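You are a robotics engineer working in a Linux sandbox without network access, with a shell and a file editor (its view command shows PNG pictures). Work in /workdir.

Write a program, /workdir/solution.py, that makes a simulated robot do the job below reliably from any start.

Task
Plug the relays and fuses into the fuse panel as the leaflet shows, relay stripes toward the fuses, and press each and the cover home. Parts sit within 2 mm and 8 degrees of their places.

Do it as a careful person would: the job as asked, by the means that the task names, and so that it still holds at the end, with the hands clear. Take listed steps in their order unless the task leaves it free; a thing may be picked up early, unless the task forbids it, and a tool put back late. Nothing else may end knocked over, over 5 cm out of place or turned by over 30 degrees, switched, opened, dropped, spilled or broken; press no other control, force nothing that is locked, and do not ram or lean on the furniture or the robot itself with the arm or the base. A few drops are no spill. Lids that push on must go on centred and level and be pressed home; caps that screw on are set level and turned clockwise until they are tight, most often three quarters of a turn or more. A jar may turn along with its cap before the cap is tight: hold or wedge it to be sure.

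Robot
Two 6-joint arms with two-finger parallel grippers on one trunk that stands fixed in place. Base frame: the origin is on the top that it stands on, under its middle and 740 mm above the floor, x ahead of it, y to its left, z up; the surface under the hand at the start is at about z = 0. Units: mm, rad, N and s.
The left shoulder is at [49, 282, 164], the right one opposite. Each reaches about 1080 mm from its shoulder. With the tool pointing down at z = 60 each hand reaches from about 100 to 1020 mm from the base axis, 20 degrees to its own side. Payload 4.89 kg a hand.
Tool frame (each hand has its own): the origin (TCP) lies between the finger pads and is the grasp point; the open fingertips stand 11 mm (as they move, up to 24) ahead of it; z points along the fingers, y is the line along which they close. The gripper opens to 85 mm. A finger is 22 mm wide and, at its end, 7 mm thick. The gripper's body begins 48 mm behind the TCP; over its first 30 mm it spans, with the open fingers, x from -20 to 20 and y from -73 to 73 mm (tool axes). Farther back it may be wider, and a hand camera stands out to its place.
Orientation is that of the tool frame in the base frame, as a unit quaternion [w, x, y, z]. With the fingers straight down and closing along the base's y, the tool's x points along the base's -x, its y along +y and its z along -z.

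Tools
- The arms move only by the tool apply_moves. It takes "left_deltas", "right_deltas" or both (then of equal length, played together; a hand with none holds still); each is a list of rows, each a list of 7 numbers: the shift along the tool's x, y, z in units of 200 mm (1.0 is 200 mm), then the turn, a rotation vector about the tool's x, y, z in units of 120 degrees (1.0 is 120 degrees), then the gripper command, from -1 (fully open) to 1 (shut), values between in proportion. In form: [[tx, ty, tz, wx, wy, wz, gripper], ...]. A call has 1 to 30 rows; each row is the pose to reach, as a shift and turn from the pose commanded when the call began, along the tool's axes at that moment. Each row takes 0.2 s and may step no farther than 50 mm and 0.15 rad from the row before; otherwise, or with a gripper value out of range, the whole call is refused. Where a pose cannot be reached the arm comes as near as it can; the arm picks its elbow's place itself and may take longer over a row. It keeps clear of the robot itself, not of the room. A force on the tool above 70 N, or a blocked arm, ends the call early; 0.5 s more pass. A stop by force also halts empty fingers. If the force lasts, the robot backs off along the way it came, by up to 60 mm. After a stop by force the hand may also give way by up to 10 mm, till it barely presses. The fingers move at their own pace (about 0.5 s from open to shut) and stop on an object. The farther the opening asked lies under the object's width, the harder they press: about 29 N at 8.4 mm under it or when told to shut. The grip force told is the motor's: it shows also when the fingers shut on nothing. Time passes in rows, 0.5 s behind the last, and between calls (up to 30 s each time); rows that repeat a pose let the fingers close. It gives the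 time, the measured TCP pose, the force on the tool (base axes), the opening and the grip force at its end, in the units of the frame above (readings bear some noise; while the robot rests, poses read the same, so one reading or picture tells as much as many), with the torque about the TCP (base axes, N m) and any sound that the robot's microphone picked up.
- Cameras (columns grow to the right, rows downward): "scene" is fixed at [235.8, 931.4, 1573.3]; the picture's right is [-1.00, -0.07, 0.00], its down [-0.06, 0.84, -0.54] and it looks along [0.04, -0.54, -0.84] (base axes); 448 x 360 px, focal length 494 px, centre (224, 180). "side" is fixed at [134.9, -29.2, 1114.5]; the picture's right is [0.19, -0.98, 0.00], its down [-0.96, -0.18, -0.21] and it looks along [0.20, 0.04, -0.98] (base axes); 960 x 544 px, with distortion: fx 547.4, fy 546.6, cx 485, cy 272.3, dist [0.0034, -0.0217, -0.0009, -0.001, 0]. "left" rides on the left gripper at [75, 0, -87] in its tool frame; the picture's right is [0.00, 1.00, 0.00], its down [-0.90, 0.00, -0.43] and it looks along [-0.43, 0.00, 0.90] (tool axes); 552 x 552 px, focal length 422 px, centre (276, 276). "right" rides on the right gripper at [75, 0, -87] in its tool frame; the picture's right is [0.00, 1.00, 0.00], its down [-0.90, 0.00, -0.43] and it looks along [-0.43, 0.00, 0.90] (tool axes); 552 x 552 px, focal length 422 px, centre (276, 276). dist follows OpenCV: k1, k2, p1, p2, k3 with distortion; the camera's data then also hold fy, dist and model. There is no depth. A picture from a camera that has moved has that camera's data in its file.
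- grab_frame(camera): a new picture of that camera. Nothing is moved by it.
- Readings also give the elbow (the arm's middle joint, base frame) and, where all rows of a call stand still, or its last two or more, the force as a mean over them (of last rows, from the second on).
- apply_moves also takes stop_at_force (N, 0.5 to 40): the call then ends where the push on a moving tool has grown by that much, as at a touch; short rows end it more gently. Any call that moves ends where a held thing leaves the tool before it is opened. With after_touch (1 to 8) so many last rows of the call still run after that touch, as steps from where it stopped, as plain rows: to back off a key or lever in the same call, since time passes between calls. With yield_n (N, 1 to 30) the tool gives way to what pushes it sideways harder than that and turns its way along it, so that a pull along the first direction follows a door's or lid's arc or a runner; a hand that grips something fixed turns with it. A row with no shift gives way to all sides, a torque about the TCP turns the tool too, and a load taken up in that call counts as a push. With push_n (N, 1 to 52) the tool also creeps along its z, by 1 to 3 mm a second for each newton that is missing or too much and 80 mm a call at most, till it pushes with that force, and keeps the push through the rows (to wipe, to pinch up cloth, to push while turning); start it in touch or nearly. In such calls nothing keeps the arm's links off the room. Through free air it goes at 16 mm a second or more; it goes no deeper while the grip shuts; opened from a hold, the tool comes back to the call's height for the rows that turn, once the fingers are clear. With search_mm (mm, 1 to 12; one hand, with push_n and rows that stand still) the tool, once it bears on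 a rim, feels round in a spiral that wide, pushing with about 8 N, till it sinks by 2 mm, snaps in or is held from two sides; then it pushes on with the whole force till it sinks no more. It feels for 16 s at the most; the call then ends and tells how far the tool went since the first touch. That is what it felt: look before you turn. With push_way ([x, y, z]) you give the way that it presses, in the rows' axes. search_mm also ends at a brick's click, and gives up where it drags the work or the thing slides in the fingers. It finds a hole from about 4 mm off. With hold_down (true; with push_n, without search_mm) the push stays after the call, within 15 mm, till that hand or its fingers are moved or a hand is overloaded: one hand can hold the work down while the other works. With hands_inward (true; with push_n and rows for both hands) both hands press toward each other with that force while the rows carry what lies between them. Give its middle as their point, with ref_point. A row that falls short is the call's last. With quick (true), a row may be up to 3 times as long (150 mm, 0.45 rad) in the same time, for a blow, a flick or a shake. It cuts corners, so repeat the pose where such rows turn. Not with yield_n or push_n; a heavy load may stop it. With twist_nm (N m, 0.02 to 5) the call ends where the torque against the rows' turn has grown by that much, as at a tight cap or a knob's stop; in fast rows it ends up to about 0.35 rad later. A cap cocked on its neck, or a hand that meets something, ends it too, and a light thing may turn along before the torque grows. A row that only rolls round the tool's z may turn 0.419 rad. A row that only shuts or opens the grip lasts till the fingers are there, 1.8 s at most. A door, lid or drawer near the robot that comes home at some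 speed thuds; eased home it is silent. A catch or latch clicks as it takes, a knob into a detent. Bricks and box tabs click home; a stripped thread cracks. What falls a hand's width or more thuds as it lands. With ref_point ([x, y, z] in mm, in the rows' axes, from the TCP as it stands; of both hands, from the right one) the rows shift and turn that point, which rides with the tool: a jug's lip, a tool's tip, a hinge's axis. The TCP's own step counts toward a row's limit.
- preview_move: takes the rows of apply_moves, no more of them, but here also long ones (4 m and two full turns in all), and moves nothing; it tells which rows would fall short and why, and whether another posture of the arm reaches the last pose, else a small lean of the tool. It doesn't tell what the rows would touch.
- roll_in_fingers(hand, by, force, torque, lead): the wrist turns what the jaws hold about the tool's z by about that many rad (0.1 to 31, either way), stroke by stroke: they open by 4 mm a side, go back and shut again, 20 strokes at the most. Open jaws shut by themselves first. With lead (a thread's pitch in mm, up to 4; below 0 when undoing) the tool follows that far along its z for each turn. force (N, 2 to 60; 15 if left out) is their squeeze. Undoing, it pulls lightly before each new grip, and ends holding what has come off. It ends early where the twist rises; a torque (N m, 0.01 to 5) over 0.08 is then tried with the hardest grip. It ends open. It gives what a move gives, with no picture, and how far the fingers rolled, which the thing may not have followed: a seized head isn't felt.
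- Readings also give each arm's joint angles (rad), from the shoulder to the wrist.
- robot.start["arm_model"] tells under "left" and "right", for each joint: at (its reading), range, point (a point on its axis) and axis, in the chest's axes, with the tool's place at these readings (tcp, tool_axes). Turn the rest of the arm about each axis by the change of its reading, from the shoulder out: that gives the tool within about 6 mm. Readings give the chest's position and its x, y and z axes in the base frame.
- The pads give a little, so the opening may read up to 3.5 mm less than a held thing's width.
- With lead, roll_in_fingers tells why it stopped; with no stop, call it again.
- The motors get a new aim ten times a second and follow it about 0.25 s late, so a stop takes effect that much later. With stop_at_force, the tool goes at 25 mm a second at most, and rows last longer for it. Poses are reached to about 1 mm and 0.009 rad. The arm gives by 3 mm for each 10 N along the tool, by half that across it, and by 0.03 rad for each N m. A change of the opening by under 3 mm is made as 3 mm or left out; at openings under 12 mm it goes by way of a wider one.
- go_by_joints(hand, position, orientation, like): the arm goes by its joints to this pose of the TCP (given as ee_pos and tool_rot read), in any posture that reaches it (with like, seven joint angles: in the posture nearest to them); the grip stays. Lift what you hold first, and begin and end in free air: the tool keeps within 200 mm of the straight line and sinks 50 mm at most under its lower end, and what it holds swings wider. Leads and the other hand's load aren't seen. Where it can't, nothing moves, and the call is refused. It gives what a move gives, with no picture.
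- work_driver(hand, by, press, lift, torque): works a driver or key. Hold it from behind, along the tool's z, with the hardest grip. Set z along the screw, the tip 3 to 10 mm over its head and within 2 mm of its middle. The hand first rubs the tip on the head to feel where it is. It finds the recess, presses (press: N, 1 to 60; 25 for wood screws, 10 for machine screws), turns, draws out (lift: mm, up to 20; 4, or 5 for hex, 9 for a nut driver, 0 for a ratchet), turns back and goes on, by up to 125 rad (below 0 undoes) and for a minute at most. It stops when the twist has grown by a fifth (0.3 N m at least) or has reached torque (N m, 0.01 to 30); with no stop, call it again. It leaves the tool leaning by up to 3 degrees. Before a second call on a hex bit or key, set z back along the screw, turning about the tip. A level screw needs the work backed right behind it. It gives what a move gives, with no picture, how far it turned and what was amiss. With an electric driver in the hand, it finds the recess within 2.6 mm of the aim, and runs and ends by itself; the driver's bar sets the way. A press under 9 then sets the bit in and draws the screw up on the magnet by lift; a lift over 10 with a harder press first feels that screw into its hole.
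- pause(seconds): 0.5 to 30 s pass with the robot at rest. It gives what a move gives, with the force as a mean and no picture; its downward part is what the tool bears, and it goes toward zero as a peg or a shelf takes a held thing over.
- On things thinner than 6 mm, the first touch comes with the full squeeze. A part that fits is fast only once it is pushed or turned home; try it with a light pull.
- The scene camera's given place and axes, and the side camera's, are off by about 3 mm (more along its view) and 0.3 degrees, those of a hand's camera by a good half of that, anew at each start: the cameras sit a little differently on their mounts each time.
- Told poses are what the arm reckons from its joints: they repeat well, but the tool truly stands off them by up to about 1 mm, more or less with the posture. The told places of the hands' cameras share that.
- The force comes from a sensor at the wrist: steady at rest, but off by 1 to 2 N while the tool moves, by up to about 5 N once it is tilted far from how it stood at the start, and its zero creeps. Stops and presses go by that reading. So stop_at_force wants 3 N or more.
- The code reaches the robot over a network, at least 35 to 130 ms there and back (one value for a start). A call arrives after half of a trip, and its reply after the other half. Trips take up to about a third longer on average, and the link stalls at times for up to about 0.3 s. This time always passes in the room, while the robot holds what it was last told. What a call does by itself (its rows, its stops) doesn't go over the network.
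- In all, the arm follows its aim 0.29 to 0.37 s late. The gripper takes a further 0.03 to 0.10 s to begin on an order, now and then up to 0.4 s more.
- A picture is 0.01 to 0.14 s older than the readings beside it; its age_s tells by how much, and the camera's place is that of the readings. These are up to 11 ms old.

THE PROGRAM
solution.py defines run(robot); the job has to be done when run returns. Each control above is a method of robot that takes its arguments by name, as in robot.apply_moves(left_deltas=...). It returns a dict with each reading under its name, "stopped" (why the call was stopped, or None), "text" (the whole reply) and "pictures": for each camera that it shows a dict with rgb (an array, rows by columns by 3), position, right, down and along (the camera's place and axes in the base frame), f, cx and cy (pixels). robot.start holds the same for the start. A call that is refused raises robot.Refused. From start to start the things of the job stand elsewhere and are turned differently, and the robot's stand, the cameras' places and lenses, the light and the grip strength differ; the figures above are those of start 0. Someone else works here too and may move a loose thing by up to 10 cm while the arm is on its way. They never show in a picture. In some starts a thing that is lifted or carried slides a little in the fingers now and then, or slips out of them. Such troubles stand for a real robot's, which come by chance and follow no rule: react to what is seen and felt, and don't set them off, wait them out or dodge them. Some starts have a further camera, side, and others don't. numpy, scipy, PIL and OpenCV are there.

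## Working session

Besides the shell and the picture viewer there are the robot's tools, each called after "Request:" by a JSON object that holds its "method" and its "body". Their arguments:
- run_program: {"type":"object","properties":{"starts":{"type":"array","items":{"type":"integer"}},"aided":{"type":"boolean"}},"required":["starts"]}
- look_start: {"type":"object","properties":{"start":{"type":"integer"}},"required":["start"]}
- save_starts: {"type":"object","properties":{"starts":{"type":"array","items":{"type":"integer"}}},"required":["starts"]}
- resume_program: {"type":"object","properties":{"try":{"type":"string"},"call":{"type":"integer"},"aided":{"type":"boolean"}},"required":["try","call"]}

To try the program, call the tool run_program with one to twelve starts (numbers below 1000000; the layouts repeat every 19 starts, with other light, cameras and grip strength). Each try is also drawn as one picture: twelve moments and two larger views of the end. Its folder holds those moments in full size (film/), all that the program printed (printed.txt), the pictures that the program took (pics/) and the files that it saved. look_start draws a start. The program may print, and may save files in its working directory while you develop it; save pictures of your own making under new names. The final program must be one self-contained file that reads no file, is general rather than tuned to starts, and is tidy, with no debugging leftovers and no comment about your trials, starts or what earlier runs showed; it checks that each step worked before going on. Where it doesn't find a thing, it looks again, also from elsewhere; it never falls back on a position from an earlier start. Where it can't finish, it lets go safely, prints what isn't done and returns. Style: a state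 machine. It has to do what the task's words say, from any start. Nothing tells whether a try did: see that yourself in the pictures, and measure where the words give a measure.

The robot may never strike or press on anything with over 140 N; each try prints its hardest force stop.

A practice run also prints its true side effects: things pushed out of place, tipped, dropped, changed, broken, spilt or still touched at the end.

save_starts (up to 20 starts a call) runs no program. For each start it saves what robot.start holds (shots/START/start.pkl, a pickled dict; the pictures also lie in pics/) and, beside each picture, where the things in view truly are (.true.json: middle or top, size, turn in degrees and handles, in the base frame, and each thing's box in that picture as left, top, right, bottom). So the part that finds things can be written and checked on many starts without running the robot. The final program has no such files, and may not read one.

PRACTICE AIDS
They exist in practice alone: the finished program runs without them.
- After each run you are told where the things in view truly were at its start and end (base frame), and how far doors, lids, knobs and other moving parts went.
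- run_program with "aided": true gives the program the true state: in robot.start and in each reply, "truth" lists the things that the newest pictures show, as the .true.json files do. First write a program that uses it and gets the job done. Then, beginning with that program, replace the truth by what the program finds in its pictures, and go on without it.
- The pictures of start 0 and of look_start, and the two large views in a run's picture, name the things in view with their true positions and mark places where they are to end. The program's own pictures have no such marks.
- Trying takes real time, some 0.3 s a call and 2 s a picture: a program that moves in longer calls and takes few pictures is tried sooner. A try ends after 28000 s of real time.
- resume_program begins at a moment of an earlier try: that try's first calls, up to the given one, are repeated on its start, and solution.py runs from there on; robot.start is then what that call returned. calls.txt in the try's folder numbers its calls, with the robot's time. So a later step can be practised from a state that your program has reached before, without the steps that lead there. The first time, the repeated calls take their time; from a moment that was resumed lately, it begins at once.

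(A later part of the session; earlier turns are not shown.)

```bash
cd /workdir && cat src/j_job.py
```

```text
# --------------------------------------------------------------------------------------
# The job
# --------------------------------------------------------------------------------------

# Where the pins are tried, relative to the socket, when they don't go in at first.
PECKS = np.array(sorted(grid((0, -1.3, 1.3, -2.6, 2.6), (0, -1.4, 1.4, -2.8, 2.8, -4.2, 4.2), [0]),
                        key=lambda peck: length(peck * (1.2, 1, 1))))[:23]
MOST_SURVEYS, MOST_TRIES = 10, 30
# By so much a part's top may seem too high when it is home.
HOME_HEIGHT = 1.3


class State(enum.Enum):
    START = enum.auto()
    FIND_PANEL = enum.auto()
    MEASURE_PANEL = enum.auto()
    SURVEY = enum.auto()
    LOCATE = enum.auto()
    PLAN = enum.auto()
    APPROACH = enum.auto()
    DRAG = enum.auto()
    PICK = enum.auto()
    CARRY = enum.auto()
    SET_DOWN = enum.auto()
    PLUG_IN = enum.auto()
    PRESS_PART = enum.auto()
    LOWER_COVER = enum.auto()
    PRESS_COVER = enum.auto()
    CHECK_PARTS = enum.auto()
    NOTE_PANEL = enum.auto()
    SEARCH_PANEL = enum.auto()
    RECOVER = enum.auto()
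    FINISH = enum.auto()
    DONE = enum.auto()


class Job:
    """The state machine: each state is the method of its name, which returns the next state."""

    def __init__(self, robot):
        self.rig = Rig(robot)
        self.steps = STEPS + [("cover", "", 0)]
        self.fixed, self.panels, self.seated = [], {}, {}
        self.offsets = {arm: np.zeros(3) for arm in self.rig.arms}
        self.pictures, self.panel_views, self.phantoms, self.failures = [], [], [], []
        self.part = self.move = self.doubted = self.gripped = self.fell_at = None
        self.surveys = self.tries = 0

    def run(self):
        state = State.START
        while state is not State.DONE:
            try:
                state = getattr(self, state.name.lower())()
            except (ValueError, IndexError, cv2.error) as error:
                print(f"{state.name} failed: {error}")
                state = {State.RECOVER: State.FINISH, State.FINISH: State.DONE}.get(state, State.RECOVER)

    # What is known

    @property
    def others(self):
        return [thing for thing in self.rig.things if thing is not self.part]

    @property
    def loose(self):
        return [thing for thing in self.rig.things if thing not in self.fixed]

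    @property
    def missing(self):
        return [f"{colour} {kind}".strip() for kind, colour, _ in self.steps]

    def home(self, arm):
        """Where the step's part belongs, as this arm reckons its own poses."""
        kind, _, socket = self.steps[0]
        return self.panels[arm] @ home_on_panel(kind, socket)

    def holding(self):
        grip, widest = self.move.grip, 9 if self.part.kind == "cover" and not self.move.plugs_in else 2.5
        return -5 - grip.slack < self.move.arm.gap - grip.width < widest + grip.slack

    def doubt(self, thing):
        """How much less a find counts for lying where nothing was found before, or far from where it fell."""
        doubt = 0.1 * sum(name == thing.name and length(thing.centre - place) < 15 for name, place in self.phantoms)
        if self.fell_at is not None and thing.name == self.missing[0]:
            doubt += 0.14 * ramp(length(thing.centre - self.fell_at), 150, 300)
        return doubt

    def take_stock(self, pictures):
        """Finds the blocks and all that is still loose."""
        things = list(self.fixed)
        blocks = ["relay block", "fuse block"]
        for picture in pictures:
            picture.hide(things)
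        view = TopView(pictures)
        things += choose([found for kind in blocks for found in find_large(kind, view, things)], blocks, 0.45)
        for picture in pictures:
            picture.hide(things)
        view = TopView(pictures)

        def rated(found):
            return [(score - self.doubt(thing), thing) for score, thing in found]

        candidates = [candidate for kind, colour in sorted({step[:2] for step in self.steps})
                      for candidate in rated(find_loose(kind, colour, view, things))]
        kind, colour, _ = self.steps[0]
        wanted = [name for name in self.missing if name == self.missing[0]]
        if kind != "cover" and len(choose(candidates, wanted, LEAST_EVIDENCE[kind] - 0.1)) < len(wanted):
            candidates += rated(find_parts(kind, colour, TopView(pictures, self.fell_at), things, any_attitude=True))
        self.rig.things = things + choose(candidates, self.missing, 0.3)
        self.part = None

    # States

    def start(self):
        """Lifts both hands well above the table and draws them back."""
        for arm in self.rig.arms:
            arm.line(raised(arm.aim, max(390 - arm.aim[2, 3], 10)))
        for arm in self.rig.arms:
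            self.rig.park(arm)
        self.rig.keep_out.append(UNKNOWN_WALL)
        return State.FIND_PANEL

    def find_panel(self):
        self.surveys += 1
        if self.surveys > MOST_SURVEYS:
            return State.FINISH
        pictures = self.rig.scan([])
        leaflet = find_leaflet(pictures)
        for picture in pictures:
            picture.hide([leaflet])
        panels = choose(find_large("panel", TopView(pictures), [leaflet]), ["panel"], 0.5)
        if not panels:
            return State.FIND_PANEL
        self.fixed = [panels[0], leaflet]
        self.rig.keep_out = [WALL.moved(leaflet.pose)] + [box.moved(panels[0].pose) for box in NEXT_TABLES]
        self.take_stock(pictures)
        return State.MEASURE_PANEL

    def measure_panel(self):
        """Each hand sights the slots from several sides, which also tells how its camera sits."""
        panel, self.panel_views = self.fixed[0], []
        for arm in list(self.rig.arms):
            pictures = []
            for y, lean in ((0, (-0.2, 0)), (-60, (0, 0.45)), (0, (0.45, 0)), (60, (0, -0.45))):
                target = placed(panel.pose, y * Y[None])[0]
                picture = self.rig.look(target, unit(np.r_[lean, 1]), 230, [], pictures, [arm])
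                if picture:
                    pictures.append(picture)
                    self.panel_views.append((arm, arm.aim, picture))
            measured = measure_panel(pictures, panel.pose)
            if measured is None:
                return State.FIND_PANEL
            self.panels[arm], arm.camera_error = measured
            for picture in pictures:
                picture.camera = nudged(picture.told, arm.camera_error)
        panel.pose = between(*self.panels.values(), 0.5)
        return State.LOCATE

    def survey(self):
        self.surveys += 1
        if self.surveys > MOST_SURVEYS:
            return State.FINISH
        self.take_stock(self.rig.scan(self.fixed))
        kind = self.steps[0][0]
        return State.SEARCH_PANEL if kind == "cover" or kind == "relay" and self.fell_at is not None else State.LOCATE

    def locate(self):
        """Looks closely at a part for the present step, and at what lies around it."""
        self.tries += 1
        if self.tries > MOST_TRIES:
            return State.FINISH
        kind, colour, _ = self.steps[0]
        if self.part is None:
            loose = [thing for thing in self.loose if (thing.kind, thing.colour) == (kind, colour)]
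            if not loose:
                return State.SURVEY
            # One that has fallen on the panel goes first, as it may be in the way there.
            self.part = max(loose, key=lambda thing: self.fixed[0].boxes()[0].distance(thing.centre * (1, 1, 0)) < 5)
        part, others = self.part, self.others
        found, evidence, self.pictures = part, 0.0, []
        for number in range(4):
            side = {"relay": found.pose[:3, 2], "fuse": 0.6 * found.pose[:3, 2],
                    "cover": -np.sign(found.pose[0, 0]) * found.pose[:3, 0]}[kind]
            picture = self.rig.look(found.centre, unit(1.1 * Z + side * (number > 0)), 260 if kind == "cover" else 180,
                                    others, self.pictures)
            if picture is None:
                break
            self.pictures.append(picture)
            found, evidence = examine(found if evidence > LEAST_EVIDENCE[kind] else part, self.pictures, others)
            if evidence < LEAST_EVIDENCE[kind] - 0.2 or number and found.facing_known:
                break
        if evidence < LEAST_EVIDENCE[kind] or intrudes(found, self.fixed) or not true_to_colour(found, self.pictures):
            return self.search_nearby()
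        part.pose, part.facing_known = found.pose, found.facing_known
        if kind == "cover" and self.surveys and upside_down(part, self.pictures):
            part.pose, part.facing_known = part.pose @ shift(COVER_HEIGHT * Z) @ turn(Y, math.pi), False
        self.refit_neighbours()
        return State.PLAN

    def search_nearby(self):
        """Looks for the missing part in the newest pictures; failing that, all over the table."""
        part, others = self.part, self.others
        self.phantoms.append((part.name, part.centre))
        candidates = find_loose(part.kind, part.colour, TopView(self.pictures), others) if self.pictures else []
        found = choose([(score, thing) for score, thing in candidates if length(thing.centre - part.centre) > 8],
                       [part.name], LEAST_EVIDENCE[part.kind])
        if not found:
            return State.SURVEY
        part.pose = found[0].pose
        return State.LOCATE

    def refit_neighbours(self):
        for thing in self.others:
            if thing not in self.fixed and min(box.distance(self.part.centre) for box in thing.boxes()) < 70:
                for picture in self.pictures:
                    picture.hide([other for other in self.rig.things if other is not thing])
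                pose, evidence = refit(thing, self.pictures)
                if evidence > 0.55:
                    thing.pose = pose

    def plan(self):
        """Chooses between taking the part straight home, laying it down elsewhere first, and dragging it free."""
        home = self.home(self.rig.arms[0])
        homes = [home, home @ turn(Z, math.pi)][:2 if self.part.kind == "fuse" else 1]
        grip = GRIPS[self.part.kind]
        takes = [(way, grip, margin) for margin in SELF_MARGINS for way in (Planner.direct, Planner.fetch)]
        drags = [(Planner.drag, grip, margin) for margin in SELF_MARGINS]
        lifts = [(Planner.fetch, other, margin) for margin in SELF_MARGINS[:2] for other in OTHER_FUSE_GRIPS
                 if self.part.kind == "fuse" and self.part.centre[2] > PANEL_TOP]
        # Tight grasps come after dragging, unless that has been tried for long.
        ways = takes[:4] + lifts + drags[:2] + takes[4:] + drags[2:] if self.tries < 6 else takes + lifts + drags
        for way, grip, margin in ways:
            rooms = {arm: self.rig.room(arm, margin, self.others) for arm in self.rig.arms}
            self.move = way(Planner(self.part, grip, self.others, homes, rooms, self.failures))
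            if self.move:
                if self.move.plugs_in:
                    self.move.goal = self.home(self.move.arm) @ inverse(home) @ self.move.goal
                return State.APPROACH
        self.failures = []
        return State.SURVEY

    def give_up_pose(self, tool):
        self.failures.append((self.move.arm, tool))
        self.tries += 1

    def approach(self):
        """Brings the hand over the part and checks that it is still there."""
        arm, part = self.move.arm, self.part
        if self.tries > MOST_TRIES:
            return State.FINISH
        tool, slid = part.pose @ self.move.grasp, self.move.goal @ self.move.grasp
        then = [tool, raised(tool, HOVER)] if self.move.opening else [tool, slid, raised(slid, HOVER)]
        if not self.rig.go(arm, raised(tool, HOVER), then=then):
            arm.grip(self.move.opening)
            if not self.rig.go(arm, raised(tool, HOVER), then=then):
                self.give_up_pose(tool)
                return State.PLAN
        picture = self.rig.picture(arm, self.others)
        if picture.shows(part.boxes()[0].corners()[None], 45).mean() > 0.4:
            pose, evidence = refit(part, [picture])
            if evidence > LEAST_EVIDENCE[part.kind] - 0.12 and apart(pose, part.pose)[0] < 5:
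                # From so near only one end of the cover shows, which tells its place poorly.
                part.pose = between(part.pose, pose, 0.0 if part.kind == "cover" else 0.25)
            elif self.doubted is None or length(self.doubted - part.centre) > 4:
                self.doubted = part.centre
                return State.LOCATE
        arm.grip(self.move.opening)
        return State.PICK if self.move.opening else State.DRAG

    def drag(self):
        """Presses lightly on the part's top with shut fingers and slides it."""
        arm, tool = self.move.arm, self.part.pose @ self.move.grasp
        slide = origin_of(self.move.goal) - origin_of(self.part.pose)
        arm.line(raised(tool, 10), stop_at_force=5)
        touched = not arm.line(raised(tool, -6), step=1.5, stop_at_force=3.5)
        if touched and apart(tool, arm.pose)[0] < 12:
            start = arm.pose
            arm.line(shift(slide) @ start, step=4, push_n=5, push_way=(-start[2, :3]).tolist(), stop_at_force=15)
            self.part.pose = shift(0.9 * (origin_of(arm.pose) - origin_of(start)) * (1, 1, 0)) @ self.part.pose
        else:
            self.give_up_pose(tool)
        arm.line(raised(arm.pose, HOVER + 5))
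        return State.LOCATE

    def pick(self):
        part, move, arm = self.part, self.move, self.move.arm
        tool = part.pose @ move.grasp
        arm.line(raised(tool, HOVER - 5))
        arm.line(tool, step=5, rest=2, stop_at_force=6)
        if apart(tool, arm.pose)[0] < 3.5:
            if arm.reply["stopped"]:
                arm.line(raised(arm.pose, 2))
            # The jaws centre and square the part; what is off within their plane stays.
            off = inverse(tool) @ arm.pose
            move.grasp = nudged(move.grasp, np.r_[origin_of(off), turn_vector(off)] * (1, 0, 1, 0, 1, 0))
            arm.grip(0.0)
            if self.holding():
                # The cover is too clear to be watched in the hand.
                self.gripped = self.rig.picture(arm, []) if move.plugs_in and part.kind != "cover" else None
                arm.line(raised(arm.aim, HOVER), step=14)
                self.rig.things, arm.heard_snap = self.others, False
                return State.CARRY
            arm.grip(move.opening)
        self.give_up_pose(tool)
        arm.line(raised(arm.pose, HOVER + 5))
        return State.LOCATE

    def carry(self):
        move, arm = self.move, self.move.arm
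        load = placed(inverse(move.grasp), outline_points(self.part.kind))
        tool = move.goal @ move.grasp
        arrived = self.holding() and self.rig.go(arm, raised(tool, HOVER), load, [tool])
        if not self.holding():
            return self.dropped()
        if not arrived:
            return self.take_back()
        if self.gripped and has_slid(self.part.kind, move.grasp, self.gripped, self.rig.picture(arm, [])):
            return self.take_back()
        if not move.plugs_in:
            return State.SET_DOWN
        return State.LOWER_COVER if self.part.kind == "cover" else State.PLUG_IN

    def dropped(self):
        """Notes that the part has left the fingers and lies somewhere below them."""
        arm = self.move.arm
        self.part.pose = at_rest(self.part.kind, LYING[self.part.kind], *origin_of(arm.pose)[:2], 0.0)
        self.rig.things, self.fell_at = self.others + [self.part], self.part.centre
        arm.line(raised(arm.pose, HOVER))
        return State.SURVEY

    def take_back(self):
        """Turns the move into one that lays the part down where it was taken."""
        move = self.move
        if move.goal is self.part.pose:
            return State.FINISH
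        self.give_up_pose(move.goal @ move.grasp)
        move.goal, move.plugs_in, self.gripped = self.part.pose, False, None
        return State.CARRY

    def let_go(self, pose):
        arm = self.move.arm
        arm.grip(max(self.move.grip.width + 9, arm.gap + 8))
        self.part.pose = pose
        self.rig.things = self.others + [self.part]
        arm.line(raised(arm.pose, HOVER), step=14)

    def set_down(self):
        move, arm = self.move, self.move.arm
        tool = move.goal @ move.grasp
        if arm.line(raised(tool, 8), step=8, stop_at_force=6):
            arm.line(raised(tool, -4), step=1.5, stop_at_force=4)
        if not self.holding():
            return self.dropped()
        if arm.pose[2, 3] - tool[2, 3] > 12 and move.goal is not self.part.pose:
            arm.line(raised(tool, HOVER + 10))
            return self.take_back()
        self.let_go(move.goal)
        return State.LOCATE

    def plug_in(self):
        """Lowers the pins into the socket, feeling around for it if they stand on the panel."""
        move, arm = self.move, self.move.arm
        tool, rims = move.goal @ move.grasp, [PIN_LENGTH]

        def place():
            return origin_of(arm.pose @ inverse(move.grasp)) - origin_of(move.goal)

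        if self.part.kind == "fuse":
            # A fuse stands only with its pins well in, so their ends are first felt on the panel beside the slots.
            aside = move.goal[:3, 1] * math.copysign(6, move.goal[:3, 1] @ tool[:3, 2])
            if arm.line(shift(aside + (PIN_LENGTH + 4) * Z) @ tool, step=8, stop_at_force=6):
                arm.line(raised(arm.aim, -8), step=1.0, stop_at_force=5)
            rims = [np.clip(place()[2], PIN_LENGTH - 4, PIN_LENGTH + 3)]
        for peck in PECKS + self.offsets[arm]:
            rim = min(np.percentile(rims, 75), rims[0] + 2)
            if place()[2] < rim + 4:
                arm.line(raised(arm.pose, rim + 5 - place()[2]))
            arm.line(shift(peck + (rim + 3) * Z) @ tool, step=8, rest=2, stop_at_force=6)
            for least, force in ((-5, 8), (1.5, 8), (3, 13)):
                if least < rim - place()[2] < 7:
                    arm.line(raised(arm.aim, rim - 11.5 - place()[2]), step=1.5, stop_at_force=force)
            if not self.holding():
                return self.dropped()
            if rim - place()[2] > 4.3:
                self.offsets[arm] += 0.4 * (np.clip(place(), -2, 2) * (1, 1, 0) - self.offsets[arm])
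                self.let_go(raised(move.goal, np.clip(place()[2], 0, 6)))
                return State.PRESS_PART
            rims.append(place()[2])
            if len(rims) > 3 and min(rims[1:]) > rims[0] + 5:
                break
        arm.line(raised(arm.pose, HOVER))
        return self.take_back()

    def go_over(self, arm, kind, home):
        """Brings the hand over a thing at home. Returns the pose in which shut fingers touch its top, or None."""
        top = shift(self.offsets[arm]) @ raised(home, SHAPES[kind][0].corners()[:, 2].max() + fingertip(0))
        tools = top @ turn(Z, np.arange(4) * 90 * DEG) @ FINGERS_DOWN
        tools = tools[np.argsort(np.abs(arm.chain.solve(tools)[0] - arm.joints).max(axis=-1))]
        return next((tool for tool in tools if self.rig.go(arm, raised(tool, HOVER - 10))), None)

    def push_home(self, arm, tool):
        """Presses down with shut fingers; tells how far above the pose they end."""
        arm.opening = 0.0
        arm.line(raised(tool, 14), rest=3 if arm.gap > 5 else 1)
        for force in (28, 40):
            arm.line(raised(tool, -16), step=2, stop_at_force=force)
            height = arm.pose[2, 3] - tool[2, 3]
            if height > 8 or height <= HOME_HEIGHT and arm.heard_snap:
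                break
            arm.line(raised(arm.pose, 4))
        arm.line(raised(tool, HOVER - 10))
        return height

    def press_part(self):
        """Looks whether the part stands in its socket, presses it home and checks its height."""
        arm, part = self.move.arm, self.part
        tool = self.go_over(arm, part.kind, self.move.goal)
        if tool is None:
            return State.LOCATE
        pose, evidence = refit(part, [self.rig.picture(arm, self.others)])
        if evidence < 0.36 or apart(pose, part.pose)[0] > 6:
            return State.LOCATE
        if -3 < self.push_home(arm, tool) <= HOME_HEIGHT:
            return self.next_step()
        self.tries += 1
        return State.LOCATE

    def lower_cover(self):
        """Lowers the cover over the fuses till it rests, which is sooner if it has slid in the fingers."""
        arm = self.move.arm
        tool = shift(self.offsets[arm]) @ self.move.goal @ self.move.grasp
        arm.line(raised(tool, 16), step=6, rest=2, stop_at_force=6)
        arm.line(raised(tool, -3), step=1.5, stop_at_force=8)
        if not self.holding():
            return self.dropped()
        if arm.pose[2, 3] - tool[2, 3] > 16:
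            arm.line(raised(arm.pose, HOVER))
            return self.take_back()
        self.let_go(raised(self.move.goal, 2))
        return State.PRESS_COVER

    def press_cover(self):
        """Presses the cover in its middle and at both ends. It is home if it has snapped in and lies flat."""
        arm, heights = self.move.arm, []
        for along in (0, -85, 85):
            tool = self.go_over(arm, "cover", self.move.goal @ shift(along * Y))
            heights.append(np.nan if tool is None else self.push_home(arm, tool))
        if arm.heard_snap and not heights[-1] > 2:
            return self.next_step()
        self.tries += 1
        middle, slope = heights[0], heights[2] - heights[1]
        if 0 < middle < 5 and 2 < abs(slope) < 9:
            # The high end rests on its lug, so the cover lies too far toward the other end.
            self.part.pose = self.part.pose @ shift(-math.copysign(3, slope) * Y)
            return State.PLAN
        return State.SEARCH_PANEL

    def next_step(self):
        self.part.pose = self.move.goal
        self.fixed.append(self.part)
        self.seated[self.steps.pop(0)] = self.part
        self.part, self.fell_at, self.failures, self.tries, self.surveys = None, None, [], 0, 0
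        return {0: State.FINISH, 1: State.CHECK_PARTS}.get(len(self.steps), State.LOCATE)

    def check_parts(self):
        """Before the cover goes on, feels whether every part still sits home; takes up again what doesn't."""
        arm, loose = self.move.arm, []
        for step, part in list(self.seated.items()):
            tool = self.go_over(arm, part.kind, self.panels[arm] @ home_on_panel(step[0], step[2]))
            if tool is not None and not -3 < self.push_home(arm, tool) <= HOME_HEIGHT:
                loose.append(step)
                self.fixed.remove(self.seated.pop(step))
        self.steps = loose + self.steps
        return State.SURVEY if loose else State.NOTE_PANEL

    def note_panel(self):
        """Takes pictures of the filled panel: if the clear cover falls there, it shows only against these."""
        pictures, self.panel_views, covers = [], [], [thing for thing in self.loose if thing.kind == "cover"]
        for lean in ((0, 0), (-0.5, 0.5), (-0.5, -0.5), (0.6, 0)):
            picture = self.rig.look(self.fixed[0].centre, unit(np.r_[lean, 1]), 380, covers, pictures)
            if picture:
                pictures.append(picture)
                self.panel_views.append((self.rig.arms[0], self.rig.arms[0].aim, picture))
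        return State.LOCATE

    def search_panel(self):
        """Compares the panel with its earlier pictures, to see whether the cover or a relay has fallen on it."""
        (kind, colour, _), pictures, changes = self.steps[0], [], []
        for arm, tool, earlier in self.panel_views:
            arm.opening = WIDE_OPEN
            if self.rig.go(arm, tool):
                if kind == "relay":
                    earlier.hide(self.seated.values())
                exposure = self.rig.shoot(arm)
                pictures.append(self.rig.picture(arm, self.fixed, exposure))
                changes.append(self.rig.picture(arm, [], exposure))
                changes[-1].subtract(earlier, self.fixed[0].pose)
        if kind == "cover":
            part = find_fallen_cover(changes)
        else:
            part = find_fallen_relay(colour, changes, pictures, self.fixed)
        if part is None:
            return State.LOCATE
        namesakes = [thing for thing in self.loose if thing.name == part.name]
        twins = [thing for thing in namesakes if length(thing.centre - part.centre) > 21]
        self.rig.things = ([thing for thing in self.rig.things if thing not in namesakes]
                           + twins[:self.missing.count(part.name) - 1] + [part])
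        self.part, self.doubted = part, part.centre
        return State.PLAN

    def lay_down(self):
        """Lowers what is still held till it rests, and lets it go."""
        if self.part and self.move and self.holding() and not self.move.arm.opening:
            arm = self.move.arm
            arm.line(raised(arm.pose, -arm.pose[2, 3]), step=5, stop_at_force=5)
            self.let_go(arm.pose @ inverse(self.move.grasp))

    def recover(self):
        """After a state has broken off, begins again by looking."""
        self.lay_down()
        return State.SURVEY if len(self.panels) == 2 else State.FIND_PANEL

    def finish(self):
        """Clears the hands away and tells what isn't done."""
        self.lay_down()
        for arm in self.rig.arms:
            self.rig.park(arm)
        print("Not done: " + ", ".join(self.missing) if self.steps else "All parts and the cover are pressed home.")
        return State.DONE


def run(robot):
    Job(robot).run()
```

```bash
cd /workdir && grep -n "def sight" -A28 solution.py; sed -n 1,40p src/a_geometry.py; cat src/b_things.py
```

```text
1147:def sight_slots(picture, panel):
1148-    """The numbers of the slots that a picture shows clearly, and their pixel positions."""
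1149-    cell, search, low = 0.25, 24, np.array([-56, -122])
1150-    light, shown, spots = rectified(picture, panel, low, -low, cell)
1151-    dark = cv2.morphologyEx(light, cv2.MORPH_BLACKHAT, np.ones((25, 25), np.uint8)) * shown
1152-
1153-    def window(slot, margin=0.0, offset=0):
1154-        first, last = (np.round((slot[:2] + sign * (slot[2:] + margin) - low) / cell).astype(int) + offset
1155-                       for sign in (-1, 1))
1156-        return slice(first[0], last[0] + 1), slice(first[1], last[1] + 1)
1157-
1158-    pattern = np.zeros_like(dark)
1159-    for slot in SLOTS:
1160-        pattern[window(slot)] = 1
1161-    pattern = (pattern - cv2.blur(pattern, (17, 17)))[search:-search, search:-search]
1162-    answer = cv2.matchTemplate(dark, pattern, cv2.TM_CCORR)
1163-    offset = np.array(np.unravel_index(answer.argmax(), answer.shape)) - search
1164-    numbers, middles = [], []
1165-    for number, slot in enumerate(SLOTS):
1166-        around = window(slot, 1.5, offset)
1167-        contrast = np.percentile(dark[around], 85)
1168-        weights = ramp(dark[around] / (contrast + 1e-6), 0.35, 0.65).ravel()
1169-        if shown[around].all() and contrast > 0.2 and 0.6 < weights.sum() * cell ** 2 / (4 * slot[2] * slot[3]) < 1.4:
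1170-            numbers.append(number)
1171-            middles.append((*weights @ spots[around].reshape(-1, 2) / weights.sum(), 0))
1172-    return numbers, picture.project(placed(panel, np.reshape(middles, (-1, 3))))[0]
1173-
1174-
1175-def measure_panel(pictures, panel):
--
1671:    def sight(self, arm, tools, points, things):
1672-        """For each tool pose, which of the points its camera would see."""
1673-        cameras = tools @ CAMERA_ON_TOOL
1674-        own = np.concatenate(arm.chain.spheres(arm.chain.solve(tools)[0], WIDE_OPEN)[:3], axis=-2)
1675-        fixed = np.vstack([arm.chain.foot(), self.other(arm).chain.foot()])
1676-        seen = in_frame(cameras, points)
1677-        for row, eye, spheres in zip(seen, origin_of(cameras), own):
1678-            row &= ~blocked(eye, points, np.vstack([spheres, fixed]))
1679-            for box in POST + [box for thing in things for box in thing.boxes()]:
1680-                row &= entry_depth(box, eye, points - eye) > 1
1681-        return seen
1682-
1683-    def open_views(self, arm, tools, margin):
1684-        room = self.room(arm, margin)
1685-        room.boxes.append(LOW_LAYER)
1686-        return tools[room.clearance(arm.chain, tools, WIDE_OPEN) > 8]
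1687-
1688-    def look(self, target, direction, distance, hidden_by, earlier=(), arms=None):
1689-        """A picture of a point from about that direction and distance, unlike the earlier ones; or None."""
1690-        tools = np.concatenate([view_poses(target, distance + more, np.array([8, 24, 40, 54]) * DEG,
1691-                                           np.arange(0, 360, 20) * DEG) for more in (0, 70)])
1692-        near = [thing for thing in hidden_by if min(box.distance(target) for box in thing.boxes()) < 150]
1693-        points = target + grid((-12, 0, 12), (-12, 0, 12), [4])
1694-        offers = []
1695-        for margin, (rank, arm) in itertools.product(SELF_MARGINS[:2], enumerate(arms or self.arms)):
1696-            views = self.open_views(arm, tools, margin)
1697-            if len(views):
1698-                rays = origin_of(views @ CAMERA_ON_TOOL) - target
1699-                travel = np.abs(arm.chain.solve(views)[0] - arm.joints).max(axis=-1)
"""Plugs the relays and fuses into the fuse panel, presses each home and fits the cover.

Lengths are in mm, angles in rad, forces in N. Poses are 4 x 4 matrices in the base frame;
most helpers also take stacks of them.
"""
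import enum
import itertools
import math
from dataclasses import dataclass

import cv2
import numpy as np
from scipy import ndimage
from scipy.optimize import least_squares
from scipy.spatial.transform import Rotation

# --------------------------------------------------------------------------------------
# Geometry
# --------------------------------------------------------------------------------------

X, Y, Z = np.eye(3)
DEG = math.pi / 180
CORNERS = np.array(list(itertools.product((-1.0, 1.0), repeat=3)))
BATCH = 300


def batches(stack):
    """A long stack in pieces, so that working on it takes little memory."""
    return np.array_split(stack, 1 + len(stack) // BATCH)


def length(v):
    return np.linalg.norm(v, axis=-1)


def unit(v):
    return v / np.maximum(length(v), 1e-9)[..., None]


def dot(a, b):
# --------------------------------------------------------------------------------------
# The things of the job
# --------------------------------------------------------------------------------------

# The panel's frame lies in its top face, x from the fuse row toward the relay row. A part's
# frame lies in the middle of its top face and is parallel to the panel's once it is plugged
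# in. The other things have theirs on the table, under their middle. The table is given in the
# panel's frame, the wall in the leaflet's.
PANEL_TOP = 26.0
PIN_LENGTH = 11.0
FUSE_ROW, FUSE_PITCH, FUSE_HEIGHT = -30.0, 27.0, 22.0
RELAY_ROW, RELAY_PITCH, RELAY_HEIGHT = 34.0, 48.0, 27.6
COVER_HEIGHT = 28.0
ON_LEAFLET = shift((-96, 0, 0)) @ turn(Y, -60 * DEG)
LEAFLET_BOARD = Box.spanning((0, -210, -2), (306, 210, 0)).moved(ON_LEAFLET)
TABLE = Box.spanning((-420, -610, -200), (430, 610, -PANEL_TOP))
GROUND = Box.spanning((-2000, -2000, -200), (2000, 2000, 0))
WALL = Box.spanning((115, -2000, 0), (600, 2000, 2000))

SHAPES = {
    "fuse": [Box.spanning((-14.4, -4.2, -22), (14.4, 4.2, 0)),
             Box.spanning((-12.2, -1.5, -33), (12.2, 1.5, -22))],
    "relay": [Box.spanning((-14.15, -14.15, -27.6), (14.15, 14.15, 0)),
              Box.spanning((-11, -9, -38.6), (9, 9, -27.6))],
    "cover": [Box.spanning((-21, -114, 0), (21, 114, COVER_HEIGHT))],
    "panel": [Box.spanning((-64, -124, -PANEL_TOP), (58, 124, 0)),
              Box.spanning((-65.5, -125.5, -PANEL_TOP), (59.5, 125.5, -12)),
              Box.spanning((-14, -142, -PANEL_TOP), (14, 142, -16)),
              Box.spanning((58, 76, -PANEL_TOP), (74, 100, 0))]
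             + [Box.spanning((-45, y - 2.5, 0), (-15, y + 2.5, 8)) for y in (-109, 109)],
    "relay block": [Box.spanning((-60, -85, 0), (60, 85, 21))],
    "fuse block": [Box.spanning((-60, -78, 0), (60, 78, 21))],
    "leaflet": [Box.spanning((0, -210, -150), (306, 210, 0)).moved(ON_LEAFLET),
                Box.spanning((-97, -212, 0), (97, 212, 3))],
}
# A part at rest: how it is turned, and how high the middle of its body is above the support.
LYING = {"fuse": (turn(X, 88 * DEG), 4.2), "relay": (turn(X, 90 * DEG), 14.0), "cover": (np.eye(4), 14.0)}
ON_ITS_PINS = (np.eye(4), 24.8)
STANDING = {"fuse": [(turn(Y, 90 * DEG), 14.2), (turn(X, 180 * DEG), 11.0)],
            "relay": [(turn(X, 180 * DEG), 13.8), ON_ITS_PINS],
            "cover": [(turn(Y, 90 * DEG), 21.0)]}
COVER_ON_END = [(turn(X, side * 90 * DEG), 114.0) for side in (-1, 1)]

# The leaflet's steps in their order: kind, colour and socket, counted from the left.
STEPS = [("relay", "black", 0), ("relay", "black", 2), ("relay", "blue", 1), ("relay", "blue", 4),
         ("relay", "white", 3), ("fuse", "yellow", 1), ("fuse", "yellow", 6), ("fuse", "green", 0),
         ("fuse", "green", 3), ("fuse", "orange", 4), ("fuse", "orange", 7), ("fuse", "red", 2),
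         ("fuse", "blue", 5)]


def home_on_panel(kind, socket):
    """The pose, in the panel's frame, of a part or the cover that is pressed home."""
    if kind == "fuse":
        return shift((FUSE_ROW, (3.5 - socket) * FUSE_PITCH, FUSE_HEIGHT))
    if kind == "relay":
        return shift((RELAY_ROW, (2 - socket) * RELAY_PITCH, RELAY_HEIGHT))
    return shift((FUSE_ROW, 0, 0))


@dataclass(eq=False)
class Thing:
    kind: str
    pose: np.ndarray
    colour: str = ""
    facing_known: bool = False

    @property
    def name(self):
        return f"{self.colour} {self.kind}".strip()

    def boxes(self):
        return [box.moved(self.pose) for box in SHAPES[self.kind]]

    @property
    def centre(self):
        """The middle of its body."""
        return origin_of(self.pose @ SHAPES[self.kind][0].pose)


def at_rest(kind, attitude, x, y, yaw, floor=0.0):
    """Poses of a part that rests in an attitude with its middle over these places."""
    tilt, height = attitude
    return upright(x, y, yaw, floor + height) @ tilt @ inverse(SHAPES[kind][0].pose)


def floor_under(point, things):
    """The height of the flat top that lies under a point."""
    tops = [box.corners()[:, 2].max() for thing in things if thing.kind not in ("fuse", "relay", "leaflet")
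            for box in thing.boxes()[:1] if box.distance(np.array([*point[:2], box.pose[2, 3]])) < 0]
    return max(tops, default=0.0)


def outline_points(kind):
    """Points on a thing's surface, in its frame, that stand for it in collision checks."""
    points = []
    for box in SHAPES[kind]:
        ranges = [np.linspace(-h, h, 2 + int(h // 10)) for h in box.half]
        points.append(placed(box.pose, grid(*ranges)))
    return np.vstack(points)
```

```bash
cd /workdir && cp solution.py /tmp/solution_final_a.py && md5sum solution.py && tail -3 solution.py && ls runs | tail -3 && ls dev && cat dev/brief.sh
```

```text
9011618347c4dfa00cc07e72eb254ca1  solution.py

def run(robot):
    Job(robot).run()
045_start267
045_start269
045_start274
at.py
base0.py
brief.sh
collect.py
covercases.py
coveroff.sh
dc.sh
dragstats.py
dropcover.py
e1.py
e2.py
e3.py
e4.py
e5.py
e6.py
e7.py
ed.py
evalclose.py
evalcover.py
evaldrop.py
evalhand.py
evalnear.py
evalodd.py
evalpanel.py
evalplan.py
evalslide.py
evalslide2.py
evalsurvey.py
exp0.py
fake.py
fromsnap.py
geo.py
heldfit.py
inhand.py
kin0.py
letgostats.py
lib.py
mont.py
oddcases.py
pics.py
plugstats.py
prev.py
reexam.py
resume.py
resurvey.py
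show.sh
sidetones.py
stopstats.py
stress.py
stress2.py
trace.py
track.py
truth.py
truthworld.py
#!/bin/bash
# brief.sh RUNPREFIX : notable events
for f in runs/$1_start*/log.txt; do echo "$(basename $(dirname $f)) snaps $(grep -c 'heard: snap' $f) drops $(grep -c 'left the tool' $f) slid $(grep -c SLID $f) goFAIL $(grep -c 'go FAILED' $f) pecks $(grep -c ' 8 stop' $f)"; grep -E "REFUSED|wrong|push_home|blocked|its limit|out of reach|Traceback" $f | sed 's/  */ /g' | cut -c1-170 | head -${2:-4}; done
```

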